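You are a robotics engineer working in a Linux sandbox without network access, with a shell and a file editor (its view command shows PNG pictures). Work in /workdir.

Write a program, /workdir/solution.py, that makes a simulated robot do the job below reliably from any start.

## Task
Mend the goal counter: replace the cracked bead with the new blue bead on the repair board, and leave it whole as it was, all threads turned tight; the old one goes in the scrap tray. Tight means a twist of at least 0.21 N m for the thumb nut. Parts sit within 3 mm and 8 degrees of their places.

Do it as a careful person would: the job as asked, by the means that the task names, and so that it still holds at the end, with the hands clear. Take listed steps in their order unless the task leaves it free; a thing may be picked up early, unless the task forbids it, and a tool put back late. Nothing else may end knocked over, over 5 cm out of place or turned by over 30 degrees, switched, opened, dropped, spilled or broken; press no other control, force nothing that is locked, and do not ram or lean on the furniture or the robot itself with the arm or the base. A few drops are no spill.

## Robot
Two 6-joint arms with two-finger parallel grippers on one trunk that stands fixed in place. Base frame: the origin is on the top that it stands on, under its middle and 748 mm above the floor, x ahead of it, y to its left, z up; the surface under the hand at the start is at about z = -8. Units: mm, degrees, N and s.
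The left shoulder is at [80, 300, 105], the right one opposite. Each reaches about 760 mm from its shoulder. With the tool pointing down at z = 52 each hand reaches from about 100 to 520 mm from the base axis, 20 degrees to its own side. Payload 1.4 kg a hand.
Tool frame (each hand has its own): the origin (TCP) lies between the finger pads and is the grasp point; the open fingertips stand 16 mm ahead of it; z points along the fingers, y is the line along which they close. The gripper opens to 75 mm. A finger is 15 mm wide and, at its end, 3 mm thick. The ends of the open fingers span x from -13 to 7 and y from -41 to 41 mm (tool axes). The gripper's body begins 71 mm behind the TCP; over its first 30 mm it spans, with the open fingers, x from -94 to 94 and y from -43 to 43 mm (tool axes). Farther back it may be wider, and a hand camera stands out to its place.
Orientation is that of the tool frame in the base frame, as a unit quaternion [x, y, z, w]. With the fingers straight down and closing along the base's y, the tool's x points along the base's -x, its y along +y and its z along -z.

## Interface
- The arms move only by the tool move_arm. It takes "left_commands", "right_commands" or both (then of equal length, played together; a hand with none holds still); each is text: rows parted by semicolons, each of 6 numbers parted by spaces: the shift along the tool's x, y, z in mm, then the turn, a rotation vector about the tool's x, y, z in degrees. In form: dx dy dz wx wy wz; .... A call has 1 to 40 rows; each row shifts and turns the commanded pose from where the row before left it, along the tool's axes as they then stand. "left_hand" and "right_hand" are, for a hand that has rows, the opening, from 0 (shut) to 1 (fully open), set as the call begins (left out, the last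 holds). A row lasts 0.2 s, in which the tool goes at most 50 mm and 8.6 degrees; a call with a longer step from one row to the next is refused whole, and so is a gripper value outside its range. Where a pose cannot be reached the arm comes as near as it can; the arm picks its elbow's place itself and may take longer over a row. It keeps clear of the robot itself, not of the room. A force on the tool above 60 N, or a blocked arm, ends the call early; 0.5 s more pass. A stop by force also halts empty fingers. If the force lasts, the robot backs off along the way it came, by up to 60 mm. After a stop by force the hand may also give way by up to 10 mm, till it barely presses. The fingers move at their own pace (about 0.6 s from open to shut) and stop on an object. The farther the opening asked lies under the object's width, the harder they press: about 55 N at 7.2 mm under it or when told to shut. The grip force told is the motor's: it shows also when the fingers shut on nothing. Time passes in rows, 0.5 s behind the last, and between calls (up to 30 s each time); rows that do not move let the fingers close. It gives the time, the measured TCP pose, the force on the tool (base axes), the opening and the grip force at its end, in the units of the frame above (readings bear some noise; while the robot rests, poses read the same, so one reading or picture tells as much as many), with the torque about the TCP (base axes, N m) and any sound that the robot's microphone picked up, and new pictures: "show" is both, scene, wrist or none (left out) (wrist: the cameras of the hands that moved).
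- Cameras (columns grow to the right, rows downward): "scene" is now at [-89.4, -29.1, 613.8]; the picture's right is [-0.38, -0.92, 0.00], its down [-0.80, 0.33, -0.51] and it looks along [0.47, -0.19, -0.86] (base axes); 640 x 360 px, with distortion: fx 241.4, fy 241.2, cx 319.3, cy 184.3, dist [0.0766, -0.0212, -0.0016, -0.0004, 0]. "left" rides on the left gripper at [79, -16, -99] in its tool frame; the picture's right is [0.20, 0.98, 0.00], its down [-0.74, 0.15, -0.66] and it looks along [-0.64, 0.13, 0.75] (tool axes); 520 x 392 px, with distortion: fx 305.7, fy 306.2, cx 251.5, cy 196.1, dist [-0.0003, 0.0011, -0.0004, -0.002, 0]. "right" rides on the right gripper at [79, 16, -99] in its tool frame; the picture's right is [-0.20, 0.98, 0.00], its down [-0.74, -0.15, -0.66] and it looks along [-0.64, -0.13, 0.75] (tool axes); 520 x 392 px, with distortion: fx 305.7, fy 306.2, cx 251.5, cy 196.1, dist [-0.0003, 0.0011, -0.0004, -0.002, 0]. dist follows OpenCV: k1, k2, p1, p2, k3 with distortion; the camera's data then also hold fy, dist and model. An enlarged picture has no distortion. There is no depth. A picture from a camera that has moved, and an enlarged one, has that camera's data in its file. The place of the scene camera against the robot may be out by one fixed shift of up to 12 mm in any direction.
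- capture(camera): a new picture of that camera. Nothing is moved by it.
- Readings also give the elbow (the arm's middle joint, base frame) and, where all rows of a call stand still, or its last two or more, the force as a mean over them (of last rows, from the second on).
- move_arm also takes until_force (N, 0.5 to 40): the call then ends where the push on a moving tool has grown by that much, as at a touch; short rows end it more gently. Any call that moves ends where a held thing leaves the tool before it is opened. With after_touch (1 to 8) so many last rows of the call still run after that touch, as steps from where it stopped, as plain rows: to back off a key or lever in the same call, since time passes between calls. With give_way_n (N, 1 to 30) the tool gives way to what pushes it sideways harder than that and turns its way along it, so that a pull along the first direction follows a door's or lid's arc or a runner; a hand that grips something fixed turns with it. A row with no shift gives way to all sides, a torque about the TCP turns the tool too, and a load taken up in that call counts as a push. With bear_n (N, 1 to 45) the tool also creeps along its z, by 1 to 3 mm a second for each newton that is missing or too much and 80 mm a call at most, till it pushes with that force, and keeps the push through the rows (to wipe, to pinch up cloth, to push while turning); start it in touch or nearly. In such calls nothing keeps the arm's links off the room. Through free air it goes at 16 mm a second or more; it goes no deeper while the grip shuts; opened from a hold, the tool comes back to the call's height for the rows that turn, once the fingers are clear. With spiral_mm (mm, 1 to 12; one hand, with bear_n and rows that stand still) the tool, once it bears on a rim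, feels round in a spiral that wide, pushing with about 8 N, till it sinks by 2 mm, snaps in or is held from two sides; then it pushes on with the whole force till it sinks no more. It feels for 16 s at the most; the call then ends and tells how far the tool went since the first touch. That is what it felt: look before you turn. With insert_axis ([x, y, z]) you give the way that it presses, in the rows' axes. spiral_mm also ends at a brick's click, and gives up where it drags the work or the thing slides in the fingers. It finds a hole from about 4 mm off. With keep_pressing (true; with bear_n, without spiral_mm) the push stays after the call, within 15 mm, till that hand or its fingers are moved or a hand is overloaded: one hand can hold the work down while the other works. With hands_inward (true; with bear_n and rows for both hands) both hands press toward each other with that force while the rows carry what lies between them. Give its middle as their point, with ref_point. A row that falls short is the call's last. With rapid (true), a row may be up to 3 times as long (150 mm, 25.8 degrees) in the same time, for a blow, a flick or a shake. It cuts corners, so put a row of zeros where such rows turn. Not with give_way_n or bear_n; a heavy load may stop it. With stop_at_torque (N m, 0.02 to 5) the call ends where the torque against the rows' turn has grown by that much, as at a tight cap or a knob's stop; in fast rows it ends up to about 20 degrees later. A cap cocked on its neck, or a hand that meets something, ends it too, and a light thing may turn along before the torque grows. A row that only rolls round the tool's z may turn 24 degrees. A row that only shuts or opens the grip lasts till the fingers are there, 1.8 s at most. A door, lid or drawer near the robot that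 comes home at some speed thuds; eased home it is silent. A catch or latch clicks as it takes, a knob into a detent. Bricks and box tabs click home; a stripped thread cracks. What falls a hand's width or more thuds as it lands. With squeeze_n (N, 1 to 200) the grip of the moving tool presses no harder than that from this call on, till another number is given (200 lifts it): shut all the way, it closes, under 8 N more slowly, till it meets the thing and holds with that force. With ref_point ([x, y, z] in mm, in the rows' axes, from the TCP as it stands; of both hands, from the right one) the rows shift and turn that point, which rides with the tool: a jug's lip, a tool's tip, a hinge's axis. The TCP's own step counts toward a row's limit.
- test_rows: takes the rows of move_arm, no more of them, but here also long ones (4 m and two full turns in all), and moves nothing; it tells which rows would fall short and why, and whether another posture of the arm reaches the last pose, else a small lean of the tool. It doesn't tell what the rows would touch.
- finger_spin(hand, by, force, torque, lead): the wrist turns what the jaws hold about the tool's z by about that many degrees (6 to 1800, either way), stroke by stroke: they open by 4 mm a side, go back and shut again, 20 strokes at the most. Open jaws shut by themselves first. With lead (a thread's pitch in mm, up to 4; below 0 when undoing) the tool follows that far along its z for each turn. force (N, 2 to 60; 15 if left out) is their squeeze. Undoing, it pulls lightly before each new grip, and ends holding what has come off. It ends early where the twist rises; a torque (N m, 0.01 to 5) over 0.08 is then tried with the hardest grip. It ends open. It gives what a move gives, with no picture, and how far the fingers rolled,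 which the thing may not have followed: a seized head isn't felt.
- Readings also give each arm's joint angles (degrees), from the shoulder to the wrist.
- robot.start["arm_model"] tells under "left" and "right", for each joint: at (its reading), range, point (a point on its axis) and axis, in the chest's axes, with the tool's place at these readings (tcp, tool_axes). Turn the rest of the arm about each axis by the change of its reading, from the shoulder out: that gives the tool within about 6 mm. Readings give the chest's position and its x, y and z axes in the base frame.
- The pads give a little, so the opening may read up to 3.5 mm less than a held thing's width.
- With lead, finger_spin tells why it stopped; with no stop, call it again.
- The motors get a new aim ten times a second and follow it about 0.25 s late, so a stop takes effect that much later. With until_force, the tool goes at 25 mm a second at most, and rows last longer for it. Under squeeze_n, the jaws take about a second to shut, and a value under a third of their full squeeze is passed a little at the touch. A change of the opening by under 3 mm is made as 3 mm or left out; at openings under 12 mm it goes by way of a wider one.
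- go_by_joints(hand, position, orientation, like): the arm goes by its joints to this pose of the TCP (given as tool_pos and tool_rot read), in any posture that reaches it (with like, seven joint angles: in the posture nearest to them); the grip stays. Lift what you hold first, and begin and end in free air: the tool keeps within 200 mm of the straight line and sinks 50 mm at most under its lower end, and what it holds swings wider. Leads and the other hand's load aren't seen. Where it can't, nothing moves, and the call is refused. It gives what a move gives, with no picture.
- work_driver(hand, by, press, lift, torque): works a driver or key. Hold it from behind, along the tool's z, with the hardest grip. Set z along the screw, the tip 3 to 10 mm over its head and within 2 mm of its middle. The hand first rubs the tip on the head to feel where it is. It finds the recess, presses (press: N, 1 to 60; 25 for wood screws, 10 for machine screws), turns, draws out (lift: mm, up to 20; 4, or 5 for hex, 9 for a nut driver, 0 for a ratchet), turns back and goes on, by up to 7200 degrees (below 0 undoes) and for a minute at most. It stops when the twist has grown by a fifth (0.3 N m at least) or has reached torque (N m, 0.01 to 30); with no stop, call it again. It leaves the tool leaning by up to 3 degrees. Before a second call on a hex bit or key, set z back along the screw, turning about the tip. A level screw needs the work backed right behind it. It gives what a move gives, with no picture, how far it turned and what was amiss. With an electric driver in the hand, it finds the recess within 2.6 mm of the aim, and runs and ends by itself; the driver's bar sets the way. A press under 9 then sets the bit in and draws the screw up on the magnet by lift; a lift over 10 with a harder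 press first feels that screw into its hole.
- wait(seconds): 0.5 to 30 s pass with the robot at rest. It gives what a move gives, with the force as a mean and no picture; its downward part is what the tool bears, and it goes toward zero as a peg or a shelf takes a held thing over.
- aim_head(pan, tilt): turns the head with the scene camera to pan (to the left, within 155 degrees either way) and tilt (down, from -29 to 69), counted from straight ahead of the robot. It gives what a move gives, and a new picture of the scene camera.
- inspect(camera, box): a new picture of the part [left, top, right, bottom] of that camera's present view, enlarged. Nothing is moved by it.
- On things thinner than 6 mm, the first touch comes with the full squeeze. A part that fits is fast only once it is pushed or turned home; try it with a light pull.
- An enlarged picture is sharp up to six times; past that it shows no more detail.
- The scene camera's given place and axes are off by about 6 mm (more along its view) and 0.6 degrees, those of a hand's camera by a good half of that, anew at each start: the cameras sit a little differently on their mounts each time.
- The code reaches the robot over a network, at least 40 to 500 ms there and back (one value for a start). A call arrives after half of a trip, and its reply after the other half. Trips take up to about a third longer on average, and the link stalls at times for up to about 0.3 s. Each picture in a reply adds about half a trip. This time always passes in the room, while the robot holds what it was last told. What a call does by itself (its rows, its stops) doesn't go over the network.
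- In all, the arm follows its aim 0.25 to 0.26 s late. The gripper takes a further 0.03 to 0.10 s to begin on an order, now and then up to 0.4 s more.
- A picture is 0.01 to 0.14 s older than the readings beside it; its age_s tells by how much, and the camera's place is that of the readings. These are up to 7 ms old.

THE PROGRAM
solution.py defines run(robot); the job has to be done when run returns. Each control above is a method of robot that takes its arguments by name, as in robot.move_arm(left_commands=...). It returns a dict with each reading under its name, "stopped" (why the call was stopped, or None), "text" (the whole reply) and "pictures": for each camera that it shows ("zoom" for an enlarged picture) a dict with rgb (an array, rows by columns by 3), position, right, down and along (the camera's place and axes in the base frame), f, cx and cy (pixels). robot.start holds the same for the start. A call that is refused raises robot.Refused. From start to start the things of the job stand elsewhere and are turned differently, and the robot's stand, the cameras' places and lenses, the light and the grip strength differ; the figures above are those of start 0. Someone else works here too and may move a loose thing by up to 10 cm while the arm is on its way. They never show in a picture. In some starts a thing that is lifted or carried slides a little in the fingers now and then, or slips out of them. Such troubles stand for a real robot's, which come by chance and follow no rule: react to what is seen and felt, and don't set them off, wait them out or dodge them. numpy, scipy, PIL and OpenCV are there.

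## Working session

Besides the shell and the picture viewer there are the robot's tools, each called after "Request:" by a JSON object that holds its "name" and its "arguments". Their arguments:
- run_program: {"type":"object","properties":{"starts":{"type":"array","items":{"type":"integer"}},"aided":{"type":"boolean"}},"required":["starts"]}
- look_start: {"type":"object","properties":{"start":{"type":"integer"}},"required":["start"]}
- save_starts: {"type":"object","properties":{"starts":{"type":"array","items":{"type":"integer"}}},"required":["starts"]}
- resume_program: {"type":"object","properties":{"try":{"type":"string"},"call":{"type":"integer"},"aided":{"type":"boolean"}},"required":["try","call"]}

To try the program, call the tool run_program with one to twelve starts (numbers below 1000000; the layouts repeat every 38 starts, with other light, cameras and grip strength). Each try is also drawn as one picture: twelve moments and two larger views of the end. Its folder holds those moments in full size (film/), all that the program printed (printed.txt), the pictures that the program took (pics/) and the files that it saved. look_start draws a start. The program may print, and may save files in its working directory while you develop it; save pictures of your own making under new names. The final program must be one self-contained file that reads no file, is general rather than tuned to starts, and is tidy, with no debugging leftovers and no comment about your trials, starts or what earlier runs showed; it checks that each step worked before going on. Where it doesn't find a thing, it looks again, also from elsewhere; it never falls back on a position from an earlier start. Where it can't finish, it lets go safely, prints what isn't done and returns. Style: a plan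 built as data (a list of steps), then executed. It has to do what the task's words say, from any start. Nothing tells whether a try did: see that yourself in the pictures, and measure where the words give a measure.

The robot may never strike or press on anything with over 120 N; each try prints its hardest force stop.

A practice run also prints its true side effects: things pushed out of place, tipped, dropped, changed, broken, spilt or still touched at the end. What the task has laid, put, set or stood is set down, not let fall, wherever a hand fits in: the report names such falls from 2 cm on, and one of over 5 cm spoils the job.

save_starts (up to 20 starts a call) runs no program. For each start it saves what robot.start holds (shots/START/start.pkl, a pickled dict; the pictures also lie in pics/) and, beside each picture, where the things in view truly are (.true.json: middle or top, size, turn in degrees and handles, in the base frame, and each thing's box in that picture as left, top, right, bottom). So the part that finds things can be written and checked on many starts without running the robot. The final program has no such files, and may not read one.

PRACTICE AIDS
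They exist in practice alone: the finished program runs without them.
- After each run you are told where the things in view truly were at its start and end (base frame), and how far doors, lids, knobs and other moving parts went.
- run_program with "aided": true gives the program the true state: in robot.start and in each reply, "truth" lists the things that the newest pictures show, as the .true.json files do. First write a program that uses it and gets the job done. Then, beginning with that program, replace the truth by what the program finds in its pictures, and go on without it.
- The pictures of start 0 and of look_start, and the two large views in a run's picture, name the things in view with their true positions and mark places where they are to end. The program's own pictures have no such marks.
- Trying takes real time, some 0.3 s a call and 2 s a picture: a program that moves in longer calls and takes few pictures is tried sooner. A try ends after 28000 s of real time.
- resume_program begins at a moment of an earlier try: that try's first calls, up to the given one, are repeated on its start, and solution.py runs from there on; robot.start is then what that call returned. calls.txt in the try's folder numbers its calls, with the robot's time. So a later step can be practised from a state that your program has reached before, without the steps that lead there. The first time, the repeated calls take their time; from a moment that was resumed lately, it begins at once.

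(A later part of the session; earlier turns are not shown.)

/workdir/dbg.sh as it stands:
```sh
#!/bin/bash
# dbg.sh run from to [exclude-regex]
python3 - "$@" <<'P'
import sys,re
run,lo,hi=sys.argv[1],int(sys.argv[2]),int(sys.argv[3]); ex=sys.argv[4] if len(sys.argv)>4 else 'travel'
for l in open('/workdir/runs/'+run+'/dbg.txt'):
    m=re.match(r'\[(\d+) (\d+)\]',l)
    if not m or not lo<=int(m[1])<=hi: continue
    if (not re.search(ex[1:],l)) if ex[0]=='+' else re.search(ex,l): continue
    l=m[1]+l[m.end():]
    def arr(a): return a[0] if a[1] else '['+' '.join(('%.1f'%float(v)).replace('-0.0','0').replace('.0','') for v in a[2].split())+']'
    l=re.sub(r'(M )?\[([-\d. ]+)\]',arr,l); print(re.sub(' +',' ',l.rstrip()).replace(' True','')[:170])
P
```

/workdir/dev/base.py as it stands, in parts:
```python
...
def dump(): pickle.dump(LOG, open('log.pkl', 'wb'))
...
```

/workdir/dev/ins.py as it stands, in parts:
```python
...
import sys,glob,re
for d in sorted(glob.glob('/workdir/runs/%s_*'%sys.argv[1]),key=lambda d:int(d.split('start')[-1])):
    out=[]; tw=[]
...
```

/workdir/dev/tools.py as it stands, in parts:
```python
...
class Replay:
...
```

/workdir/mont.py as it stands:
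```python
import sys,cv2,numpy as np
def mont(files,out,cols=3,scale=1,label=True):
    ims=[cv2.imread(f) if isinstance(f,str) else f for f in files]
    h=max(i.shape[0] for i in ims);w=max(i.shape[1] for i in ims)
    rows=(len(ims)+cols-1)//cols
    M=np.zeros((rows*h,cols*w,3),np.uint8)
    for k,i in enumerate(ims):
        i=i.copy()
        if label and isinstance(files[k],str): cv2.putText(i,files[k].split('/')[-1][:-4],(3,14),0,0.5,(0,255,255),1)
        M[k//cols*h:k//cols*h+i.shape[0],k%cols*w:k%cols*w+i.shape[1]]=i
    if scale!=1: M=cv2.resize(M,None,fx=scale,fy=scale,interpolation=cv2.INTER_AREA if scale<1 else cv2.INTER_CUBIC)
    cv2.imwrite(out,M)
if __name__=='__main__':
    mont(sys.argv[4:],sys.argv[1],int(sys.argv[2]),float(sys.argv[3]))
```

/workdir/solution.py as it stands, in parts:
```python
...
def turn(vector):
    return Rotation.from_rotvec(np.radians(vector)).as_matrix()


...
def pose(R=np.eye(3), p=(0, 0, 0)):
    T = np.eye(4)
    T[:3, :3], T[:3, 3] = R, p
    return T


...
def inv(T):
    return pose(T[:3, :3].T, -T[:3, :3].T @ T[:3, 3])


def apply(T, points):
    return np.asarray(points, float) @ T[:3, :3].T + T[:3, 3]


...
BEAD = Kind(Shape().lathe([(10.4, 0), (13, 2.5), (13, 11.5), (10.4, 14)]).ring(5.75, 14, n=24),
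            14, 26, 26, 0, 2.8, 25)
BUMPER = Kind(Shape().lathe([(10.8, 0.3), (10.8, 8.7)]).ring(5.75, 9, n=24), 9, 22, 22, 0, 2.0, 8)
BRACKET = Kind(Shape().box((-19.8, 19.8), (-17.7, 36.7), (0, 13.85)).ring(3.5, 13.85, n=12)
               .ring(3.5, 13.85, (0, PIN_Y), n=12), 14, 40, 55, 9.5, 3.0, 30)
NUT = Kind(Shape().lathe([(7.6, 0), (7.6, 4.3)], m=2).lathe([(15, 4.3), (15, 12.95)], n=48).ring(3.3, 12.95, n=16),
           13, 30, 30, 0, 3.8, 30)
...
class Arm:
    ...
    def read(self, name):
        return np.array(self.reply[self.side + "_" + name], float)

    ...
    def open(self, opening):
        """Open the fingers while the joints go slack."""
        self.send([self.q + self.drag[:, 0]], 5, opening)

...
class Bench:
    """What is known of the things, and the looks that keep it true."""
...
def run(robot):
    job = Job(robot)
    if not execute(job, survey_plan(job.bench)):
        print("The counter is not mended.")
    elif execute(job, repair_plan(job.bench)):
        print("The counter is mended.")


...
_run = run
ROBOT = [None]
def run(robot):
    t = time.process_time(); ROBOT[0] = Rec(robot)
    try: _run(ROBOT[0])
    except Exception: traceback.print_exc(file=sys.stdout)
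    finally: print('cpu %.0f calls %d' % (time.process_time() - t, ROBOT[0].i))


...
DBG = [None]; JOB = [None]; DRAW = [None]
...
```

```bash
cd /workdir && cat src/h_job.py
```

```text
# ---------------------------------------------------------------- the skills

HOVER = 30.0
LIGHT_SQUEEZE = 9
# Bearing down on the nut (N) keeps the light board from turning along with it.
BEAR_DOWN = 4.0
# Readings of twist hold the wrist's friction, so these lie well over the 0.21 N m that the nut needs.
TWIST_WANTED, TWIST_ENOUGH = 0.46, 0.3


class Job:
    """The skills that the plan calls. Each may be called again after a Trouble, and goes on from what is so."""

    def __init__(self, robot):
        self.bench, self.shunned = Bench(robot), []

    @property
    def hand(self):
        return self.bench.hand

    @property
    def arm(self):
        return self.hand.arm

    @property
    def top(self):
        return STUD_TOP * self.bench.scale

    def opening(self, part):
        return part.span * self.bench.scale + 12

    def feel(self, part):
        """The shut fingers tell whether the part is between them."""
        if self.arm.width < 0.55 * part.kind.width:
            part.where = "lost"
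            raise Trouble("the fingers missed the %s" % part.name)

    def hold(self, part, T):
        self.feel(part)
        part.where, part.T, self.arm.load_width = "hand", inv(self.hand.tool) @ T, 0.55 * part.kind.width

    def pinch(self, part, T, tilt, around=0):
        """The tool's pose that pinches a part at T, coming from its -y side or from so many degrees around."""
        R = attitude(90, tilt)
        return (T @ shift(y=part.kind.middle * self.bench.scale) @ spin(around)
                @ pose(R, (0, -2.2, part.kind.pinch) - R @ FINGER_CORNER))

    def travel(self, goal, opening=None):
        self.arm.anchor(after_rows=150)
        self.arm.follow(Planner(self.bench, opening or self.arm.width).route(goal), opening=opening)
        self.hand.trim(goal, (3.5, 5), 2)

    # getting to know the bench

    def raise_arms(self):
        for arm in self.bench.arms:
            if arm.read_pose[2, 3] < 240:
                arm.rise()

    def find_counter(self):
        self.bench.find_counter()

    def stand_back(self, aside=0):
        """Hold the hand high and near its foot, out of the head's view."""
        foot = self.arm.chain.points[0]
        yaw = aside * np.sign(foot[1])
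        self.travel(inv(self.hand.board) @ pose(attitude(yaw, 40), (*(foot + turn([0, 0, yaw]) @ [260, 0, 0])[:2], 290)))

    def face(self, point, aside, back, height):
        """Go where the hand's camera sees a point; aside turns that place round the point."""
        options = []
        for more, nearer, tilt in product((0, 20, -20, 40, -40), (0, 25, 50, 75), (12, 20, 27, 34)):
            yaw = self.hand.outward(point) + aside + more
            T = pose(attitude(yaw, tilt), point + turn([0, 0, yaw]) @ [nearer - back, 0, height])
            options.append((abs(more) / 10 + nearer / 10 + tilt / 5, [T], T))
        goal = Planner(self.bench, FULL_OPENING).best(options, 15, 20)
        if goal is not None:
            self.travel(goal, None if self.bench.held else FULL_OPENING)
        return goal is not None

    def learn_hand(self):
        """Look at the counter from several sides, which tells where the hand truly is."""
        hand, looks = self.hand, 0
        for aside, back, height in ((0, 85, 225), (45, 50, 205), (-45, 50, 205), (-20, 85, 110), (25, 85, 130)):
            if self.face(np.zeros(3), aside, back, height):
                if not hand.fingers_seen:
                    hand.find_fingers()
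                if looks:
                    self.bench.see_counter()
                if looks or hand.fingers_seen and self.bench.get_bearings(self.bench.look()):
                    looks += 1
        if looks < 3:
            raise Trouble("the hand's camera doesn't make out the counter")

    def read_beads(self):
        """Tell the white bead and the cracked one, which is faded and has dark lines, from the sound blue ones."""
        bench = self.bench
        view = bench.see_counter()
        facing = np.radians(bearing(view.T[:3, 3]) + np.linspace(-60, 60, 40))
        blues = []
        for bead in bench.beads:
            wall = [(13 * np.cos(a), 13 * np.sin(a), bead.seat + z) for a in facing for z in range(4, 11)]
            blues.append(blueness(view.colours(apply(inv(view.T), bench.scale * np.array(wall)))).mean())
        white, cracked, sound = np.argsort(blues)[:3]
        if blues[sound] - blues[cracked] < 0.05:
            self.face(np.zeros(3), 0, 85, 120)
            raise Trouble("the cracked bead doesn't stand out")
        bench.beads[white].name, bench.beads[white].paint = "white bead", "white"
        bench.cracked = bench.beads[cracked]
        bench.cracked.name, bench.cracked.paint = "cracked bead", "faded"
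        bench.new_bead.seat = bench.cracked.seat

    def views(self):
        """Ever more views of the board: by the head, with the arm here and there, then by the hand."""
        yield from islice(self.bench.head_views(), 2)
        for aside in (-35, 40):
            self.stand_back(aside)
            yield from self.bench.head_views()
        for x, y in product((-160, -70, 150), (-110, -20, 80)):
            if self.face(np.array([x, y, 0.0]), 0, 40, 110):
                yield self.bench.look()

    def find(self, part):
        if part.where == "lost" and not any(self.bench.spot_part(view, part) for view in self.views()):
            part.missed_at = []
            raise Trouble("the %s is nowhere to be seen" % part.name)

    def find_tray(self):
        if not any(map(self.bench.spot_tray, self.views())):
            raise Trouble("the scrap tray is nowhere to be seen")

    # loose parts

    def choose_pinch(self, part):
        """The tilt and the side from which to take a loose part; best is the grip that can put it on the rod."""
        outward = self.hand.outward(self.bench.middle(part)) - bearing(part.T[:3, 1])
        liked = 40 if part.seat < 66 else 32
        tilts = [(tilt, abs(tilt - liked) / 4 + 25 * (tilt < 20)) for tilt in (40, 36, 32, 28, 24, 12, 0, -10)]
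        if part.kind is BRACKET:
            grips = [(part.kind.width, [(0, 0), (180, 60)]), (part.kind.length, [(90, 0), (-90, 0)])]
        else:
            grips = [(part.kind.width, [(outward + aside, abs(aside) / 15) for aside in range(-110, 111, 10)])]
        for part.span, sides in grips:
            options = []
            for (around, cost), (tilt, more) in product(sides, tilts):
                T = self.pinch(part, level(part.T), tilt, around)
                options.append((cost + more, [T, shift(z=HOVER) @ T], (tilt, around)))
            choice = Planner(self.bench, self.opening(part), part).best(options, 1, 10)
            if choice:
                return choice
        part.lose()
        raise Trouble("the hand can't get at the %s" % part.name)

    def pick_up(self, part):
        bench, hand = self.bench, self.hand
        self.find(part)
        for _ in range(4):
            was, choice = bench.middle(part), self.choose_pinch(part)
            self.travel(shift(z=HOVER) @ self.pinch(part, level(part.T), *choice), self.opening(part))
            bench.see_lying(part, 4)
            if np.linalg.norm((bench.middle(part) - was)[:2]) < 3:
                break
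        goal = self.pinch(part, level(part.T), *choice)
        hand.glide(goal, pace=8)
        hand.trim(goal, (1.4, 1.0), 5)
        self.arm.grip(part.kind.squeeze)
        self.hold(part, level(part.T) @ spin(0 if part.kind is BRACKET else choice[1]))
        hand.lift(HOVER, rest=1)

    def feel_for_clinging(self, part, in_hand):
        """A part may cling to one finger; shutting the fingers in the air tells, and takes hold of it again."""
        self.arm.grip(part.kind.squeeze)
        if self.arm.width > 0.55 * part.kind.width:
            self.hold(part, self.hand.tool @ in_hand)
            raise Trouble("the %s clings to a finger" % part.name)

    def set_down(self, part, spots, floor, lean_cost):
        """Bring the held part over the best of the spots (cost, place); gives its pose when it is down."""
        options, middle = [], self.bench.middle(part, np.eye(4))
        for (cost, spot), aside, lean in product(spots, range(-125, 126, 25), (0, 7, 14, 21)):
            lower_edge = part.kind.width * 0.4 * np.sin(np.radians(lean))
            T = (shift(*spot, floor + lower_edge) @ spin(self.hand.outward(spot) + aside - 90)
                 @ pose(turn([-lean, 0, 0])) @ shift(y=-middle[1]))
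            tool = T @ inv(part.T)
            if abs(wrap(yaw_tilt(tool)[0] - self.hand.outward(spot))) < 100:
                options.append((cost + abs(aside) / 8 + lean * lean_cost, [tool, shift(z=HOVER) @ tool], T))
        T = Planner(self.bench, self.opening(part)).best(options, 5, 18)
        if T is None:
            raise Trouble("there is no place to set the %s down" % part.name)
        self.travel(shift(z=HOVER) @ T @ inv(part.T))
        return T

    def let_down(self, part, T, where):
        """Lower the part till it bears, let go, and see that it lies there."""
        self.hand.glide(shift(z=-3) @ T @ inv(part.T), pace=7, free=False, rest=3)
        down, in_hand = self.bench.place(part), part.T
        if down[2, 3] > T[2, 3] + 5:
            self.shunned.append(T[:3, 3])
            raise Trouble("something is in the way of the %s" % part.name)
        self.arm.open(self.opening(part))
        part.where, part.T = where, level(down)
        self.hand.lift(HOVER)
        try:
            self.bench.see_lying(part, 3)
        except Trouble:
            self.feel_for_clinging(part, in_hand)
            raise

    def park(self, part):
        """Set the held part down on the board, where there is room and it is easy to take again."""
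        bench, spots = self.bench, []
        tray_floor = apply(bench.tray, block((-25, 0, 25), (-25, 0, 25), (0,)))
        taken = np.vstack([bench.obstacles(), tray_floor, *self.shunned])[:, :2]
        others = np.array([bench.middle(other)[:2] for other in bench.parts if other.where in ("board", "rod")])
        for spot in bench.scale * block(range(-190, 191, 10), range(-110, 111, 10), (0,))[:, :2]:
            gap = np.linalg.norm(taken - spot, axis=1).min() - (part.kind.width / 2 + 1.5 * part.kind.middle)
            apart, reach = np.linalg.norm(others - spot, axis=1).min(), np.linalg.norm(spot - self.hand.foot[:2])
            cramped = max(0, 16 - gap) + max(0, 58 - apart) / 2 + max(0, 200 - reach) / 5 + max(0, 30 - gap) / 5
            shaded = max(0, 140 - np.linalg.norm(spot - [0, 110])) / (8 if part.kind is BRACKET else 60)
            if gap > 7 and 160 < reach < 480:
                spots.append((np.hypot(*spot) / 40 + abs(reach - 310) / 25 + cramped + shaded, spot))
        T = self.set_down(part, sorted(spots, key=lambda spot: spot[0])[:150], 0, 10)
        bench.get_bearings(bench.look())
        self.let_down(part, T, "board")

    def fetch(self, part):
        if part.where == "rod":
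            (self.unscrew if part.kind is NUT else self.draw_off)(part)
        elif part.where != "hand":
            self.pick_up(part)

    def set_aside(self, part):
        self.fetch(part)
        self.park(part)

    def scrap(self, part):
        bench, seen_by_head = self.bench, False
        self.fetch(part)
        for _ in range(4):
            was = bench.tray[:2, 3]
            T = self.set_down(part, [(0, was)], TRAY_FLOOR, 0.5)
            view = bench.look()
            bench.get_bearings(view)
            if not bench.spot_tray(view, 0.4) and not seen_by_head:
                self.hand.lift(60)
                self.find_tray()
                seen_by_head = np.linalg.norm(bench.tray[:2, 3] - was) < 12
            elif np.linalg.norm(bench.tray[:2, 3] - was) < 12:
                return self.let_down(part, T, "tray")
        raise Trouble("the scrap tray is not where it seemed")

    # parts on the rod

    def comes_off(self, part):
        """Lift the held part off the rod by stages. If the light counter comes along, set it back."""
        bench, hand = self.bench, self.hand
        start, z = hand.tool, bench.place(part)[2, 3]
        for height in (10, 18):
            hand.glide(shift(z=height) @ start, pace=3, free=False)
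            risen = hand.tool[2, 3] - start[2, 3]
            if bench.frame_lift(z, risen) > max(2.5, 0.6 * risen):
                break
            if risen > 7:
                hand.glide(shift(z=self.top + 22 - z) @ start, pace=8)
                return True
        hand.glide(shift(z=-1) @ start, pace=3, free=False)
        part.where, part.rise = "rod", z - part.seat * bench.scale
        return False

    def draw_off(self, part):
        bench, hand, options, part.span = self.bench, self.hand, [], part.kind.width
        over = self.top + 16 - bench.place(part)[2, 3]
        for aside, tilt in product((0,) if part.kind is BRACKET else range(-40, 41, 8), range(28, 49, 4)):
            T = self.pinch(part, bench.place(part) @ spin(aside), tilt)
            options.append((abs(aside) / 16 + tilt / 5, [shift(z=z) @ T for z in (0, over / 2, over + 8)], (aside, tilt)))
        choice = Planner(bench, self.opening(part), part).best(options, 0, 4)
        if choice is None:
            raise Trouble("the hand can't get at the %s" % part.name)
        aside, tilt = choice
        self.travel(self.pinch(part, shift(z=over) @ bench.place(part) @ spin(aside), tilt), self.opening(part))
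        self.check_on_rod(part, caught=True)
        hand.glide(self.pinch(part, bench.place(part) @ spin(aside), tilt))
        self.check_on_rod(part, part.seat - 50)
        seated = bench.place(part) @ spin(aside)
        hand.trim(self.pinch(part, seated, tilt), (1.0, 0.9))
        self.arm.grip(part.kind.squeeze)
        self.hold(part, seated)
        if not self.comes_off(part):
            raise Trouble("the %s sticks" % part.name)

    def check_on_rod(self, part, lowest=0.0, caught=False):
        return self.bench.see_on_rod(self.bench.see_counter(lowest, part), part, caught)

    def way_down(self, part, rest):
        """The held part's turn on the rod, and how far short of its rest the hand has to let it go."""
        options = []
        for aside, short in product((0,) if part.kind is BRACKET else range(-56, 57, 8), (0, 3, 6, 9, 12)):
            heights = (rest + short, (rest + self.top) / 2, self.top + 22)
            options.append((abs(aside) / 16 + short / 2, [shift(z=z) @ spin(aside) @ inv(part.T) for z in heights], (aside, short)))
        return Planner(self.bench, self.opening(part)).best(options, 0, 4)

    def pass_ledge(self, part, ledge, over_it):
        """Lower the held part past a ledge; where it catches, wiggle it in ever wider circles. Rubber needs a push."""
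        self.hand.glide(shift(z=-7) @ over_it, pace=4, free=False, rest=2)
        for radius, push in ((1.6, 4), (2.6, 9), (4, 14), (0, 0)):
            if self.bench.place(part)[2, 3] < ledge - 3.5 - (part.kind is BUMPER):
                return
            if radius:
                self.hand.wiggle(shift(z=-push * (part.kind is BUMPER)) @ over_it, radius, radius * (part.kind is BRACKET))
        raise Trouble("the %s doesn't go on" % part.name)

    def thread_on(self, part):
        """Bring a part's bore over the stud and carry it down the rod; tells whether it went all the way."""
        bench, hand = self.bench, self.hand
        self.fetch(part)
        part.rise = THREAD_TURNS * PITCH * bench.scale * (part.kind is NUT)
        rest = part.seat * bench.scale + part.rise
        choice = self.way_down(part, rest)
        if choice is None:
            self.park(part)
            raise Trouble("the %s has to be taken another way" % part.name)
        aside, short = choice

        def at(z):
            return shift(z=z) @ spin(aside) @ inv(part.T)

        self.travel(at(self.top + 20))
        bench.see_counter(60)
        hand.glide(at(self.top + 6), pace=5)
        bench.see_counter(95)
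        hand.trim(at(self.top + 4), (1.2, 2) if part.kind in (BEAD, BUMPER) else (0.5, 1.5))
        for ledge in (self.top, bench.ledge(part)):
            if ledge > rest:
                self.pass_ledge(part, ledge, at(ledge))
        hand.glide(at(rest + short - 0.5), pace=8, free=False, rest=2)
        down = bench.place(part)[2, 3] < rest + short + 4
        part.where = "rod"
        return down

    def leave_rod(self):
        self.hand.lift(self.top + 28 - self.hand.tool[2, 3])

    def put_on(self, part):
        felt = self.thread_on(part)
        self.arm.open(self.opening(part))
        seen = self.check_on_rod(part, part.seat - 50)
        self.leave_rod()
        self.feel_for_clinging(part, part.T)
        if part.rise > 1.5 or not (seen or felt):
            raise Trouble("the %s doesn't sit home" % part.name)

    # the thumb nut

    def nut_pose(self, nut, yaw):
        return self.pinch(nut, self.bench.place(nut) @ spin(yaw - 90), 30)

    def reach_round(self, nut):
        """Put the open fingers round the nut; gives the bearings between which the hand can swing."""
        planner, outward, ends = Planner(self.bench, self.opening(nut), nut), self.hand.outward((0, 0)), []
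        for way in (-1, 1):
            reach = 0
            while reach < 75:
                T = self.nut_pose(nut, outward + way * (reach + 5))
                if not planner.best([(0, [T, shift(z=self.top + 24 - T[2, 3] + 14) @ T], True)], 0, 0):
                    break
                reach += 5
            ends.append(outward + way * reach)
        if ends[1] - ends[0] < 30:
            raise Trouble("the hand can't swing round the nut")
        yaw = np.clip(outward + wrap(yaw_tilt(self.hand.tool)[0] - outward), *ends)
        if np.linalg.norm((self.hand.tool - self.nut_pose(nut, yaw))[:3, 3]) > 10:
            self.travel(shift(z=HOVER) @ self.nut_pose(nut, yaw), self.opening(nut))
        else:
            self.arm.open(self.opening(nut))
        self.check_on_rod(nut, 80)
        self.hand.glide(self.nut_pose(nut, yaw), pace=8)
        return ends

    def swing(self, nut, end, climb=0.0, **options):
        """Go round the nut to a bearing, climbing by so many mm."""
        start = end + wrap(yaw_tilt(self.hand.tool)[0] - end)
        poses = [shift(z=t * climb) @ self.nut_pose(nut, start + t * (end - start)) for t in eased(abs(end - start) / 7.8)]
        self.arm.follow(self.hand.trace(poses), fingers_first=True, **options)

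    def stroke(self, nut, start, end, squeeze):
        self.swing(nut, start, opening=self.opening(nut), rest=3)
        self.arm.anchor(after_rows=200)
        self.hand.trim(self.nut_pose(nut, start), (1.8, 1.5), 3)
        climb = (end - start) / 360 * PITCH * self.bench.scale
        self.swing(nut, end, climb, opening=0, squeeze_n=squeeze, free=False, rest=2)
        self.feel(nut)
        nut.rise = max(0.0, nut.rise + climb)

    def grip_hard(self, nut, way):
        """Take the nut with the hardest grip; gives by how many degrees the hand can turn it that way."""
        ends = self.reach_round(nut)
        start = np.clip(np.mean(ends) - 40 * way, *ends)
        self.swing(nut, start)
        self.hand.trim(self.nut_pose(nut, start), (0.9, 1.2))
        self.arm.grip(FULL_SQUEEZE)
        self.feel(nut)
        return abs(ends[way > 0] - start)

    def loosen(self, nut):
        angles = np.arange(0, min(self.grip_hard(nut, 1), 50), 4)
        self.arm.follow(self.hand.trace([spin(angle) @ self.hand.tool for angle in angles]), free=False, press=BEAR_DOWN)
        self.arm.open(self.opening(nut) + 12)
        self.leave_rod()
        self.face(np.zeros(3), 0, 85, 160)
        self.bench.see_lean()

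    def unscrew(self, nut):
        low, high = self.reach_round(nut)
        thread = THREAD_TURNS * PITCH * self.bench.scale
        for count in range(1, int(16 * 360 / (high - low))):
            self.stroke(nut, low, high, FULL_SQUEEZE)
            if nut.rise > thread + 0.3:
                nut.rise = thread
                self.hold(nut, self.bench.place(nut) @ spin(high - 90))
                if self.comes_off(nut):
                    return
                nut.rise = thread - 0.2
            elif count % 4 == 0 and nut.rise < thread - 0.5:
                self.check_on_rod(nut, 80)
        raise Trouble("the nut doesn't come off")

    def screw_on(self, nut):
        """Run the nut down with a grip so light that it slips when the nut seats."""
        if nut.where != "rod":
            self.thread_on(nut)
        low, high = self.reach_round(nut)
        for count in range(1, int(12 * 360 / (high - low))):
            try:
                self.stroke(nut, high, low, LIGHT_SQUEEZE)
                seated = nut.rise < 0.1
            except Slip:
                seated = True
            if seated or count % 4 == 2:
                self.check_on_rod(nut, 80)
                if nut.rise < (0.8 if seated else 0.0):
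                    return
        raise Trouble("the nut doesn't run down")

    def twist(self):
        """The nut's torque against tightening, as the mean of two readings."""
        readings = []
        for _ in range(2):
            self.arm.take(self.arm.robot.wait(seconds=0.5))
            moment = self.arm.read("moment") @ self.hand.board[:3, :3]
            force = self.arm.read("contact_force") @ self.hand.board[:3, :3]
            readings.append((moment + np.cross(self.hand.tool[:3, 3] / 1000, force))[2])
        return np.mean(readings)

    def tighten(self, nut):
        """Turn on by small steps, till the twist is what is wanted, or has been enough for four steps."""
        for _ in range(8):
            angles = np.arange(6, min(self.grip_hard(nut, -1), 85), 6)
            held, twists = self.hand.tool, []
            for angle in angles:
                self.arm.follow(self.hand.trace([spin(-angle) @ held]), free=False, rest=0, press=BEAR_DOWN)
                twists.append(self.twist())
                if twists[-1] > TWIST_WANTED or sum(twist > TWIST_ENOUGH for twist in twists) == 4:
                    self.arm.open(self.opening(nut))
                    return self.leave_rod()
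        raise Trouble("the nut doesn't get tight")

    # after a trouble, and at the end

    def regroup(self):
        """Take note of a part that has left the fingers, and get the hand into free air."""
        bench, hand, part = self.bench, self.hand, self.bench.held
        if hand is None:
            return
        off_rod = np.hypot(*hand.tool[:2, 3])
        at_rod = off_rod < 25
        if part and not self.arm.load_width:
            part.where = "rod" if at_rod or off_rod < 50 and hand.tool[2, 3] > self.top else "lost"
        elif part and at_rod and bench.place(part)[2, 3] < self.top - 3:
            self.comes_off(part)
        if self.arm.shut and not bench.held:
            self.arm.open(max(self.arm.width + 14, self.opening(part or bench.nut)))
        clear = self.top + 36 if at_rod else 45
        if hand.tool[2, 3] < clear - 5:
            hand.lift(clear - hand.tool[2, 3])
        if bench.head is None:
            self.stand_back()
            bench.find_counter()
            self.learn_hand()

    def check_counter(self):
        self.face(np.zeros(3), 0, 85, 140)
        view = self.bench.see_counter()
        for part in self.bench.parts:
            if part.where == "rod" and part.seat >= self.bench.new_bead.seat:
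                if not self.bench.see_on_rod(view, part) or part.rise > 1.5:
                    raise Trouble("the %s doesn't look home" % part.name)

    def let_go(self):
        if self.bench.held:
            self.park(self.bench.held)

    def give_up(self):
        for action in [self.regroup, self.let_go] * 3 + [self.stand_back] if self.hand else []:
            try:
                action()
            except (Trouble, self.bench.robot.Refused) as trouble:
                print("While letting go: %s." % trouble)
```

```bash
cd /workdir && cat dev/replay.py && cat dev/hooks.py && cat dev/rec.py && cat mk.sh && cat dev/mc.py && cat dev/sub.py
```

```text
"""replay.py run first last [new]: replays a run, drawing the fits of calls first..last into /tmp/ov"""
import sys,glob,os,shutil
rdir=sys.argv[1].rstrip('/'); lo,hi=int(sys.argv[2]),int(sys.argv[3])
files=sorted(glob.glob('/workdir/src/*.py'))+['/workdir/dev/rec.py','/workdir/dev/hooks.py'] if 'new' in sys.argv else [rdir+'/solution.py']
for f in files+['/workdir/dev/tools.py']: exec(compile(open(f).read(),f,'exec'))
shutil.rmtree('/tmp/ov',ignore_errors=True); os.makedirs('/tmp/ov')
IM={}
def _draw(view,shape,fit):
    i=ROBOT[0].i
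    if i>hi: raise EndOfLog
    if i<lo: return
    im,n=IM.get(i,(None,0)); col=[(0,255,0),(0,0,255),(255,0,255),(0,255,255),(255,255,0)][n%5]
    im=draw(view,shape,fit.T,2,im,col); cv2.putText(im,'%d q%.2f/%d'%(i,fit.quality,fit.count),(4,22+22*n),0,.7,col,2)
    IM.clear(); IM[i]=(im,n+1); cv2.imwrite('/tmp/ov/%03d.png'%i,im)
DRAW[0]=_draw; DBG[0]=open('/tmp/ov/dbg.txt','w'); ROBOT[0]=Replay(rdir)
if __name__=='__main__':
    try: _run(ROBOT[0])
    except EndOfLog as e: print('end',e)
    print(' '.join(sorted(x[:-4] for x in os.listdir('/tmp/ov') if x.endswith('png'))))


# ---- development hooks
DBG = [None]; JOB = [None]; DRAW = [None]
def dbg(*a):
    if DBG[0] is None: DBG[0] = open('dbg.txt', 'w')
    R = ROBOT[0]
    print('[%d %.0f]' % (R.i, TIME(R)), *['%.2f' % x if isinstance(x, (float, np.floating)) else x for x in a], file=DBG[0], flush=True)
def hook(cls, name, after=None, before=None):
    orig = getattr(cls, name)
    def f(s, *a, **k):
        pre = before(s, *a, **k) if before else None
        try: r = orig(s, *a, **k)
        except Trouble as e:
            if not getattr(e, 'told', 0): dbg('!!', name, e); e.told = 1
            raise
        if after: after(s, pre, r, *a, **k)
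        return r
    setattr(cls, name, f)
LASTFIT = [None]; DEPTH = [0]
def _fit_pre(s, *a, **k): DEPTH[0] += 1
def _fit_post(s, pre, r, shape, *a, **k):
    DEPTH[0] -= 1
    if DEPTH[0] == 0:
        LASTFIT[0] = r
        if DRAW[0]: DRAW[0](s, shape, r)
for n in ('fit', 'fit_best'): hook(View, n, _fit_post, _fit_pre)
def fq(): return 'q%.2f/%d' % (LASTFIT[0].quality, LASTFIT[0].count) if LASTFIT[0] else ''
def tool_txt(T): return '%s y%.0f t%.0f' % (T[:3, 3].round(1), *yaw_tilt(T))
hook(Job, '__init__', lambda s, *a: JOB.__setitem__(0, s))
hook(Hand, 'find_fingers', lambda s, p, r: dbg(' fingers', r, fq(), step_of(inv(s.arm.told_mount) @ s.mount)))
hook(Hand, 'locate', lambda s, p, r, *a, **k: dbg('  locate', r, fq(), 'd', s.tool[:3, 3] - p[:3, 3], 's%.3f' % s.scale, tool_txt(s.tool)), lambda s, *a, **k: s.tool)
hook(Hand, 'trim', lambda s, p, r, goal, *a, **k: dbg('  trim', r, 'n%d' % (ROBOT[0].i - p), apply(s.tool, (0, 0, 12)) - apply(goal, (0, 0, 12))) if ROBOT[0].i > p else None, lambda s, *a, **k: ROBOT[0].i)
hook(Hand, 'glide', lambda s, p, r, goal, *a, **k: dbg('  glide', tool_txt(goal), 'miss', s.tool[:3, 3] - goal[:3, 3], 'F', s.arm.read('contact_force').round(1), 'w', s.arm.width))
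hook(Hand, 'wiggle', lambda s, p, r, goal, rad, sw: dbg('  wiggle', rad, 'miss', s.tool[:3, 3] - goal[:3, 3], 'F', s.arm.read('contact_force').round(1)))
hook(Arm, 'open', lambda s, p, r, o: dbg('  open', float(o), 'w', s.width) if abs(s.width - o) > 1 else None)
hook(Arm, 'anchor', lambda s, p, r, **k: dbg('  anchor', step_of(inv(s.aim) @ s.read_pose)) if s.rows_added == 0 and abs(step_of(inv(s.aim) @ s.read_pose)).max() > 1 else None)
hook(Arm, 'grip', lambda s, p, r, o: dbg('  grip', o, 'w', s.width, 'f', float(s.read('finger_force'))))
def _take(s, p, r, reply):
    extra = [l for l in reply.get('text', '').split('\n') if l and (not l.startswith(('time_s', 'left', 'right', 'chest', 'head')) or 'reach' in l)]
    if extra and ROBOT[0] and ROBOT[0].i: dbg('  ##', ' | '.join(extra)[:300])
hook(Arm, 'take', _take)
hook(Bench, 'take_board', lambda s, p, r, *a: dbg(' board', fq(), s.hand.arm.side, step_of(s.hand.board), s.hand.scale))
hook(Bench, 'see_held', lambda s, p, r, v: dbg('  held', s.held.name, fq(), 'd', step_of(inv(p) @ s.held.T), 'at', step_of(s.place(s.held))), lambda s, v: s.held.T)
hook(Bench, 'see_on_rod', lambda s, p, r, v, part, c=0: dbg('  on rod', part.name, r, fq(), 'rise', p, '->', part.rise, step_of(v.T @ LASTFIT[0].T)[[0, 1, 3, 4]]), lambda s, v, part, c=0: part.rise)
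hook(Bench, 'frame_lift', lambda s, p, r, z, risen: dbg('  frame lift', r, 'of', risen, fq()))
hook(Bench, 'see_lying', lambda s, p, r, part, sl: dbg('  lying', part.name, fq(), step_of(part.T), 'd', part.T[:3, 3] - p[:3, 3]), lambda s, part, sl: part.T)
hook(Bench, 'spot_part', lambda s, p, r, v, part: dbg('  spot', part.name, r, step_of(part.T) if r else ''))
hook(Bench, 'spot_tray', lambda s, p, r, v, l=0: dbg('  tray', r, step_of(s.tray) if r else ''))
hook(Job, 'travel', lambda s, p, r, goal, *a, **k: dbg('  travel', tool_txt(goal), 'miss', s.hand.tool[:3, 3] - goal[:3, 3], 'w', s.arm.width))
hook(Job, 'stroke', lambda s, p, r, nut, a, b, sq: dbg('  stroke %.0f->%.0f' % (a, b), 'got %.1f' % yaw_tilt(s.hand.tool)[0], 'w', s.arm.width, 'f', float(s.arm.read('finger_force')), 'M', s.arm.read('moment'), 'off', (s.hand.tool - s.nut_pose(nut, b))[:3, 3], 'rise', nut.rise))
hook(Job, 'twist', lambda s, p, r: dbg('  twist %.3f' % r, 'yaw %.1f' % yaw_tilt(s.hand.tool)[0], 'w', s.arm.width, 'f', float(s.arm.read('finger_force')), 'F', s.arm.read('contact_force'), 'M', s.arm.read('moment')))
for n in ('raise_arms', 'learn_hand', 'read_beads', 'find_tray', 'pick_up', 'park', 'scrap', 'draw_off', 'thread_on', 'loosen', 'unscrew', 'screw_on', 'tighten', 'regroup', 'check_counter', 'give_up'):
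    hook(Job, n, None, (lambda n: lambda s, *a: dbg('==', n, *[getattr(x, 'name', '') for x in a]))(n))
hook(Job, 'read_beads', lambda s, p, r: dbg('  beads', [b.name for b in s.bench.beads]))
_T = [0]
def TIME(R): _T[0] = R.last.get('time_s', _T[0]); return _T[0]
hook(Arm, 'clears_itself', lambda s, p, r, *a: None if r else dbg('  not clear', tool_txt(s.chain.forward(a[0][-1]))))
hook(Bench, 'see_lean', lambda s, p, r: dbg('  lean', fq(), apply(s.hand.tool @ s.hand.mount @ LASTFIT[0].T, (0, 0, STUD_TOP))))


# ---- development logging
import pickle, time, traceback, sys, os
np.set_printoptions(precision=2, suppress=True, linewidth=200, sign=' ', floatmode='fixed')
class Rec:
    def __init__(s, robot):
        s.r = robot; s.start = robot.start; s.Refused = robot.Refused; s.last = robot.start; s.i = 0
        s.f = open('log.pkl', 'wb'); pickle.dump(('start', {}, robot.start), s.f)
    def __getattr__(s, n):
        def f(**k):
            r = getattr(s.r, n)(**k); s.last = r; s.i += 1
            light = dict(r); light['pictures'] = {c: {a: b for a, b in p.items() if a != 'rgb'} for c, p in r.get('pictures', {}).items()}
            pickle.dump((n, k, light), s.f); s.f.flush()
            return r
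        return f
def truth(r, name):
    t = r['truth']; t = t['things'] if isinstance(t, dict) else t
    return [x for x in t if x['name'] == name]
_run = run
ROBOT = [None]
def run(robot):
    t = time.process_time(); ROBOT[0] = Rec(robot)
    try: _run(ROBOT[0])
    except Exception: traceback.print_exc(file=sys.stdout)
    finally: print('cpu %.0f calls %d' % (time.process_time() - t, ROBOT[0].i))
#!/bin/bash
# mk.sh [override files]: development build; mk.sh final: the clean program
cd /workdir
if [ "$1" = final ]; then cat src/*.py > solution.py; else cat src/*.py "$@" dev/rec.py dev/hooks.py > solution.py; fi
python3 -m py_compile solution.py
"""mc.py layouts: can a part still be taken after someone has moved it?"""
import sys; args=sys.argv[1:]; __name__='x'; exec(open('/workdir/dev/mock.py').read())
import collections; N=collections.Counter(); BAD=[]; rng=np.random.default_rng(1); _pick=Job.pick_up
def self_ok(a,path,last):
    for q in path[-last:]:
        T,P,_=a.chain.links(q); f=P[0]*[1,1,0]; lens=apply(T,(85,17*(1 if a.side=='right' else -1),-110))
        if segment_gap(lens,f+[0,76,25],f+[0,-76,25])<69 or np.linalg.norm((T[:3,3]-f)[:2])<135: return False
    return True
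def pick(j,part):
    Arm.clears_itself=self_ok; T0=part.T; be=j.bench; pts=np.vstack([be.obstacles(part),apply(be.tray,block((-25,0,25),(-25,0,25),(0,)))]); n=0
    for _ in range(60):
        a=rng.uniform(0,6.283); part.T=shift(*rng.uniform(40,90)*np.array([np.cos(a),np.sin(a)]))@T0; m=be.middle(part)
        loc=apply(inv(part.T),pts)[:,:2]-[0,part.kind.middle]
        gap=(abs(loc)-[20,28]).max(1).min() if part.kind is BRACKET else np.hypot(*loc.T).min()-part.kind.width/2
        if gap<6 or abs(m[0])>225*be.scale or abs(m[1])>140*be.scale: continue
        try: c=j.choose_pinch(part); N[part.name,'ok' if c[0]>=24 and (part.kind is not BRACKET or c[1]==0) else 'awkward']+=1
        except Trouble: N[part.name,'fail']+=1; BAD.append((k,part.name,m[:2].round().tolist(),'gap %.0f'%gap,'reach %.0f'%np.hypot(*(m-j.hand.foot)[:2])))
        n+=1
        if n>=(12 if part.kind is BRACKET else 4): break
    part.T=T0; return _pick(j,part)
Job.pick_up=pick; _print=print; print=lambda *a,**k: _print(k0[0],*a) if 'Trying' in str(a[0]) else None
k0=[0]
for k in map(int,args): k0[0]=k; dry(k)
_print(sorted(N.items())); [_print(*b) for b in BAD]
def sub(f,*pairs):
    import glob
    f=glob.glob('/workdir/src/'+f+'*')[0] if '/' not in f else '/workdir/'+f
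    s=open(f).read()
    for a,b in zip(pairs[::2],pairs[1::2]):
        assert s.count(a)==1,(f,a,s.count(a)); s=s.replace(a,b)
    open(f,'w').write(s)
def redef(f,name,text):
    import glob,re
    f=glob.glob('/workdir/src/'+f+'*')[0]; s=open(f).read()
    m=list(re.finditer(r'^( *)def %s\(.*\n(?:\1 +.*\n|\n(?=\1 +\S))*'%name,s,re.M)); assert len(m)==1,(name,len(m))
    open(f,'w').write(s[:m[0].start()]+text.lstrip('\n')+s[m[0].end()+(not text):])
```

```bash
cd /workdir && ./dbg.sh 023_start25 340 362 | cut -c1-220; ls runs | tail -15; ls dev
```

```text
340 held bumper q0.35/64 d [-0.1 0.2 0.7 -0.2 0 0] at [1 -0.4 173.5 -0.1 -0.6 -0.5]
340 locate q0.42/289 d [-0.7 0.1 0.4] s0.945 [-0.2 -4.6 191.5] y90 t32
341 glide [-0.3 -4.3 172.9] y90 t32 miss [-0.1 -0.2 0.2] F [1.3 -0.2 0.8] w 19.20
342 held bumper q0.35/64 d [0 -0.1 0.1 0.1 0 0] at [0 -0.3 155.6 0.1 -0.1 -0.1]
342 locate q0.46/349 d [0.3 -0.1 -0.2] s0.945 [0 -4.6 172.9] y90 t32
344 trim n2 [-0.1 -0.2 1.6]
345 glide [-0.3 -4.2 159.8] y90 t32 miss [0.1 0.4 0] F [0.1 -0.6 1.5] w 20.00
346 glide [-0.3 -4.2 133.3] y90 t32 miss [-0.1 1.1 2.2] F [0.1 -1 0.8] w 20.00
347 glide [-0.3 -4.2 112.4] y90 t32 miss [0.6 0.9 0.4] F [0.9 -0.2 0.9] w 20.00
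349 locate q0.36/550 d [-0.2 0.2 -0.1] s0.945 [-0.2 -3.1 113] y90 t33
349 on rod bumper q0.30/75 rise 0.00 -> -0.09 [-0.1 0 0 0]
350 glide [-0.2 -3.1 177.3] y90 t33 miss [-0.1 0.7 0.8] F [-1.2 0 -1] w 33.20
351 grip 8 w 0.00 f 8.90
351 == thread_on end bracket
351 == pick_up end bracket
353 locate False q0.56/46 d [0.3 -0.1 0] s0.945 [100 80.9 48.4] y70 t32
353 spot end bracket [363.6 173.7 -8 0 0 135.3]
353 !! see_lying the end bracket is not where it was
353 == regroup
353 == thread_on end bracket
353 == pick_up end bracket
353 !! pick_up the hand can't get at the end bracket
353 == regroup
353 == thread_on end bracket
353 == pick_up end bracket
353 !! pick_up the hand can't get at the end bracket
353 == regroup
353 == thread_on end bracket
353 == pick_up end bracket
353 !! pick_up the hand can't get at the end bracket
353 == regroup
353 == thread_on end bracket
353 == pick_up end bracket
353 !! pick_up the hand can't get at the end bracket
353 == regroup
353 == thread_on end bracket
353 == pick_up end bracket
353 !! pick_up the hand can't get at the end bracket
353 == regroup
353 == thread_on end bracket
353 == pick_up end bracket
353 !! pick_up the hand can't get at the end bracket
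353 == regroup
353 == thread_on end bracket
353 == pick_up end bracket
353 !! pick_up the hand can't get at the end bracket
353 == give_up
353 == regroup
353 == regroup
353 == regroup
021_start6
022_start0
022_start6
023_start0
023_start18
023_start21
023_start23
023_start24
023_start25
023_start26
023_start27
023_start29
023_start30
023_start32
023_start7
arm1.py
base.py
cad.py
d_tray.py
drag.py
e1.py
e2.py
e3.py
e4.py
e5.py
e6.py
e7.py
err.pkl
fingerfit.py
fit9.pkl
held.py
hooks.py
ins.py
kin.py
mc.py
mock.py
moves.py
o_self.py
o_survey.py
o_try.py
o_x3.py
pic.py
rec.py
replay.py
sub.py
t_tray.py
tools.py
tr.py
vis0.py
x0.py
x1.py
x2.py
```

```bash
cd /workdir && cat dev/tools.py | head -60; cat dev/mock.py; python3 dev/tr.py 023_start25 352 353 end_bracket 2>&1 | tail -5; cat dev/tr.py
```

```text
import pickle,glob,sys,time,json,os
sys.path.insert(0,'/workdir')
from mont import mont
np.set_printoptions(precision=2,suppress=True,linewidth=200,sign=' ',floatmode='fixed')
def draw(view, shape, T, k=2, im=None, col=(0, 255, 0)):
    if im is None: im = cv2.resize(view.rgb[..., ::-1], None, fx=k, fy=k, interpolation=cv2.INTER_CUBIC)
    for u in (view.outline(shape, T)[0] + .5) * k - .5: cv2.circle(im, tuple(np.rint(u * 8).astype(int)), 7, col, -1, cv2.LINE_AA, 3)
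    return im
def tool_pose(r, side): return pose(Rotation.from_quat(r[side + '_tool_rot']).as_matrix(), r[side + '_tool_pos'])
def read_log(run):
    f=open(run+'/log.pkl','rb'); out=[]
    while True:
        try: x=pickle.load(f)
        except Exception: break
        if isinstance(x,list): return x
        out.append(x)
    files=sorted((f for f in glob.glob(run+'/pics/*.png') if '/000_' not in f),key=lambda f:int(os.path.basename(f).split('_')[0]))
    for x in out[1:]:
        for c,p in x[2].get('pictures',{}).items():
            if files: p['file']=files.pop(0); assert c in p['file'],p['file']
    return out
def with_pictures(run,i,r):
    r=dict(r); r['pictures']={c:(p if 'rgb' in p else dict(p,rgb=cv2.imread(p['file'])[...,::-1].copy())) for c,p in r.get('pictures',{}).items()}
    return r
class EndOfLog(BaseException): pass
class Replay:
    class Refused(Exception): pass
    def __init__(s,run):
        s.L=[x for x in read_log(run) if x[0]!='mark']; s.i=0; s.run=run; s.start=s.last=s.L[0][2]
    def __getattr__(s,n):
        def f(**k):
            s.i+=1
            if s.i>=len(s.L) or s.L[s.i][0]!=n: raise EndOfLog('%d %s'%(s.i,n))
            s.last=with_pictures(s.run,s.i,s.L[s.i][2]); return s.last
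        return f
def rectify(v,z,lim=(-260,260,-180,180),k=2):
    x,y=np.meshgrid(np.arange(lim[0],lim[1],1/k),np.arange(lim[3],lim[2],-1/k))
    uv=v.pixels(apply(inv(v.T),np.dstack([x,y,0*x+z]))).astype(np.float32)
    return cv2.remap(v.rgb[...,::-1].copy(),uv,None,cv2.INTER_CUBIC)
import glob,sys
for f in sorted(glob.glob('/workdir/src/*.py'))+['/workdir/dev/tools.py']: exec(compile(open(f).read(),f,'exec'))
# kinematic dry run: no vision, perfect arm
def things(k):
    out=[]
    for j in sorted(int(d.split('/')[-1]) for d in glob.glob('/workdir/shots/*')):
        if j%38==k:
            for c in ('scene','left','right'):
                t=json.load(open('/workdir/shots/%d/pics/000_%s.true.json'%(j,c))); out+=t['things'] if isinstance(t,dict) else t
    return out
def dry(k,verbose=False,bead=None,tray=None):
    st=pickle.load(open('/workdir/shots/%d/start.pkl'%k,'rb')); t=things(k); g=lambda n:[x for x in t if x['name']==n]
    b=g('repair board')[0]; s=(b['size'][0]+b['size'][1])/760; B=pose(turn([0,0,b['yaw']]),b['centre'][:2]+[b['foot_top_z'][0]+9*s])
    class R:
        start=st
        class Refused(Exception): pass
    job=Job(R()); be=job.bench; S=dict(t=0,log=[],start=99)
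    def follow(a,path,free=True,rest=4,opening=None,fingers_first=False,**o):
        S['t']+=.2*(len(path)+rest+3*fingers_first)+.7
        if S.get('rise') is a: S['start']=min(Planner(be,75).room(q) for q in [a.q]+list(path))
        a.q=np.array(path[-1])
        if opening is not None: a.width=max(opening,24)
    Arm.follow=follow; Arm.open=lambda a,opening: follow(a,[a.q],opening=opening,rest=5); Arm.grip=lambda a,s: a.open(0); Arm.anchor=lambda a,**k:0
    Job.twist=lambda a:1; Job.feel_for_clinging=lambda *a:0; Hand.trim=lambda *a:True; Hand.find_fingers=lambda a:setattr(a,'fingers_seen',True); Arm.clears_itself=Bench.see_lean=lambda *a:True
    Bench.look=Bench.see_counter=Bench.get_bearings=Bench.see_on_rod=Bench.see_lying=Bench.spot_tray=lambda *a,**k:True; Bench.frame_lift=lambda *a:0
    be.hand=Hand(min(be.arms,key=lambda arm: np.linalg.norm(arm.chain.points[0]-apply(B,(-40,0,0)))),B,s); S['rise']=be.hand.arm
    job.raise_arms(); S['rise']=None; be.head=np.eye(4); S['job']=job; globals()['LAST']=S
    nb=[x for x in g('blue bead') if x['centre'][2]<25]; tr=g('scrap tray')
    be.new_bead.where='board'; be.new_bead.T=shift(*(bead or (apply(inv(B),nb[0]['centre'])[:2] if nb else (-140,-110))))
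    be.tray=shift(*(tray or (apply(inv(B),tr[0]['centre'])[:2] if tr else (150,-30))))@spin(tr[0]['yaw']-b['yaw'] if tr else 0)
    be.cracked=be.beads[2]; be.new_bead.seat=be.cracked.seat
    def best(p,options,least,ample,_b=_best):
        r=_b(p,options,least,ample); n=sys._getframe(1).f_code.co_name
        if r is not True and n!='reach_round':
            o=[o for o in options if o[2] is r]
            room=min(p.room(p.hand.joints(T)) for T in o[0][1]) if o else -1
            S['log'].append('%s:%s/%.0f'%(n[:2],None if r is None else ','.join('%.0f'%v for v in (r if isinstance(r,tuple) else r[:2,3])),room))
        return r
    Planner.best=best
    def rr(j,n): e=_rr(j,n); S['log'].append('sw%.0f'%(e[1]-e[0])); return e
    Job.reach_round=rr
    t0=time.time(); ok=execute(job,[Step('learn',Job.learn_hand),Step('b',Job.stand_back)]+repair_plan(be))
    print(k,be.hand.arm.side[0],ok,'r%.0f o%.0f st%.0f t%.0f cpu%.0f'%(np.hypot(*be.hand.foot[:2]),be.hand.outward((0,0)),S['start'],S['t'],time.time()-t0),' '.join(x for x in S['log'] if verbose or x[:2] in ('dr','wa','sw') or 'None' in x or x is [y for y in S['log'] if y[:2]=='ch'][0]))
_best=Planner.best; _rr=Job.reach_round
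if __name__=='__main__':
    for k in sys.argv[2:]: dry(int(k),sys.argv[1]=='v')
"""tr.py run first last name...: true poses in the (true, first) board frame"""
import glob,sys
for f in sorted(glob.glob('/workdir/src/*.py'))+['/workdir/dev/tools.py']: exec(compile(open(f).read(),f,'exec'))
def things(r):
    t=r.get('truth',[]); return t['things'] if isinstance(t,dict) else t
def true_board(L):
    b=[x for r in L for x in things(r[2]) if x['name']=='repair board'][0]; s=(b['size'][0]+b['size'][1])/760
    return pose(turn([0,0,b['yaw']]),b['centre'][:2]+[b['foot_top_z'][0]+9*s]),b['yaw']
if __name__=='__main__':
    L=read_log('runs/'+sys.argv[1]); B,yaw=true_board(L); last={}
    for i in range(int(sys.argv[2]),min(len(L),int(sys.argv[3])+1)):
        for n in sys.argv[4:]:
            s=' '.join('%s y%d t%d'%(apply(inv(B),x['centre']).round().astype(int).tolist(),wrap(x['yaw']-yaw),x['tilt']) for x in things(L[i][2]) if n in x['name'])
            if s and s!=last.get(n): print(i,n,s); last[n]=s
```

```bash
cd /workdir && python3 dev/tr.py 023_start25 100 353 bracket 2>&1 | tail -4
cat > dev/grab.py <<'EOF'
"""grab.py run...: replays runs and stores the state at each call of spot_part in /tmp/spots"""
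import sys,glob,os,pickle
rdir='/workdir/runs/'+sys.argv[1]
for f in [rdir+'/solution.py','/workdir/dev/tools.py']: exec(compile(open(f).read(),f,'exec'))
os.makedirs('/workdir/spots',exist_ok=True)
DBG[0]=open('/dev/null','w'); R=ROBOT[0]=Replay(rdir); _sp=Bench.spot_part
def things(r):
    t=r.get('truth',[]); return t['things'] if isinstance(t,dict) else t
b=[x for r in R.L for x in things(r[2]) if x['name']=='repair board'][0]; sc=(b['size'][0]+b['size'][1])/760
B=pose(turn([0,0,b['yaw']]),b['centre'][:2]+[b['foot_top_z'][0]+9*sc])
def sp(s,view,part):
    if part is not s.new_bead or R.i>60:
        kinds=[BEAD,BUMPER,BRACKET,NUT]
        d=dict(view={k:v for k,v in vars(view).items() if k not in('screens','image','grain')},screens=[(vars(a),T,g) for a,T,g in view.screens],scale=s.scale,tray=s.tray,index=s.parts.index(part),
          parts=[dict(vars(p),kind=[i for i in range(4) if kinds[i] is p.kind][0]) for p in s.parts],truth=[(x['name'],apply(inv(B),x['centre']),x['yaw']-b['yaw']) for x in things(R.last)])
        pickle.dump(d,open('/workdir/spots/%s_%d.pkl'%(sys.argv[1],R.i),'wb'))
    return _sp(s,view,part)
Bench.spot_part=sp
try: _run(R)
except EndOfLog as e: print('end',e)
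EOF
grep -l "spot " runs/0{19,20,21,23}*/dbg.txt | while read f; do n=$(grep " spot " $f | grep -v "new bead" | wc -l); [ $n -gt 0 ] && echo $f $n; done
```

```text
169 bracket [-2, 11, 177] y0 t0
170 bracket [101, 83, 37] y-20 t1
172 bracket [103, 84, 7] y-21 t0
352 bracket [48, 106, 7] y-18 t0
runs/019_start0/dbg.txt 6
runs/019_start12/dbg.txt 1
runs/019_start7/dbg.txt 1
runs/019_start9/dbg.txt 2
runs/020_start16/dbg.txt 1
runs/020_start19/dbg.txt 1
runs/020_start20/dbg.txt 1
runs/023_start18/dbg.txt 1
runs/023_start25/dbg.txt 1
```

```bash
cd /workdir && time (for r in 019_start0 019_start12 019_start7 019_start9 020_start16 020_start19 020_start20 023_start18 023_start25; do echo $r; done | xargs -P 2 -I{} sh -c 'python3 dev/grab.py {} 2>&1 | tail -2'); ls spots
```

```text
                                                                                                                              ~^^^^^^^^^^
KeyError: 'centre'
                                                                                                                              ~^^^^^^^^^^
KeyError: 'centre'
                                                                                                                              ~^^^^^^^^^^
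KeyError: 'centre'
                                                                                                                              ~^^^^^^^^^^
KeyError: 'centre'
                                                                                                                              ~^^^^^^^^^^
KeyError: 'centre'
                                                                                                                              ~^^^^^^^^^^
KeyError: 'centre'
                                                                                                                              ~^^^^^^^^^^
KeyError: 'centre'
                                                                                                                              ~^^^^^^^^^^
KeyError: 'centre'
                                                                                                                              ~^^^^^^^^^^
KeyError: 'centre'
real	2m16.576s
user	4m26.406s
sys	0m3.510s
```

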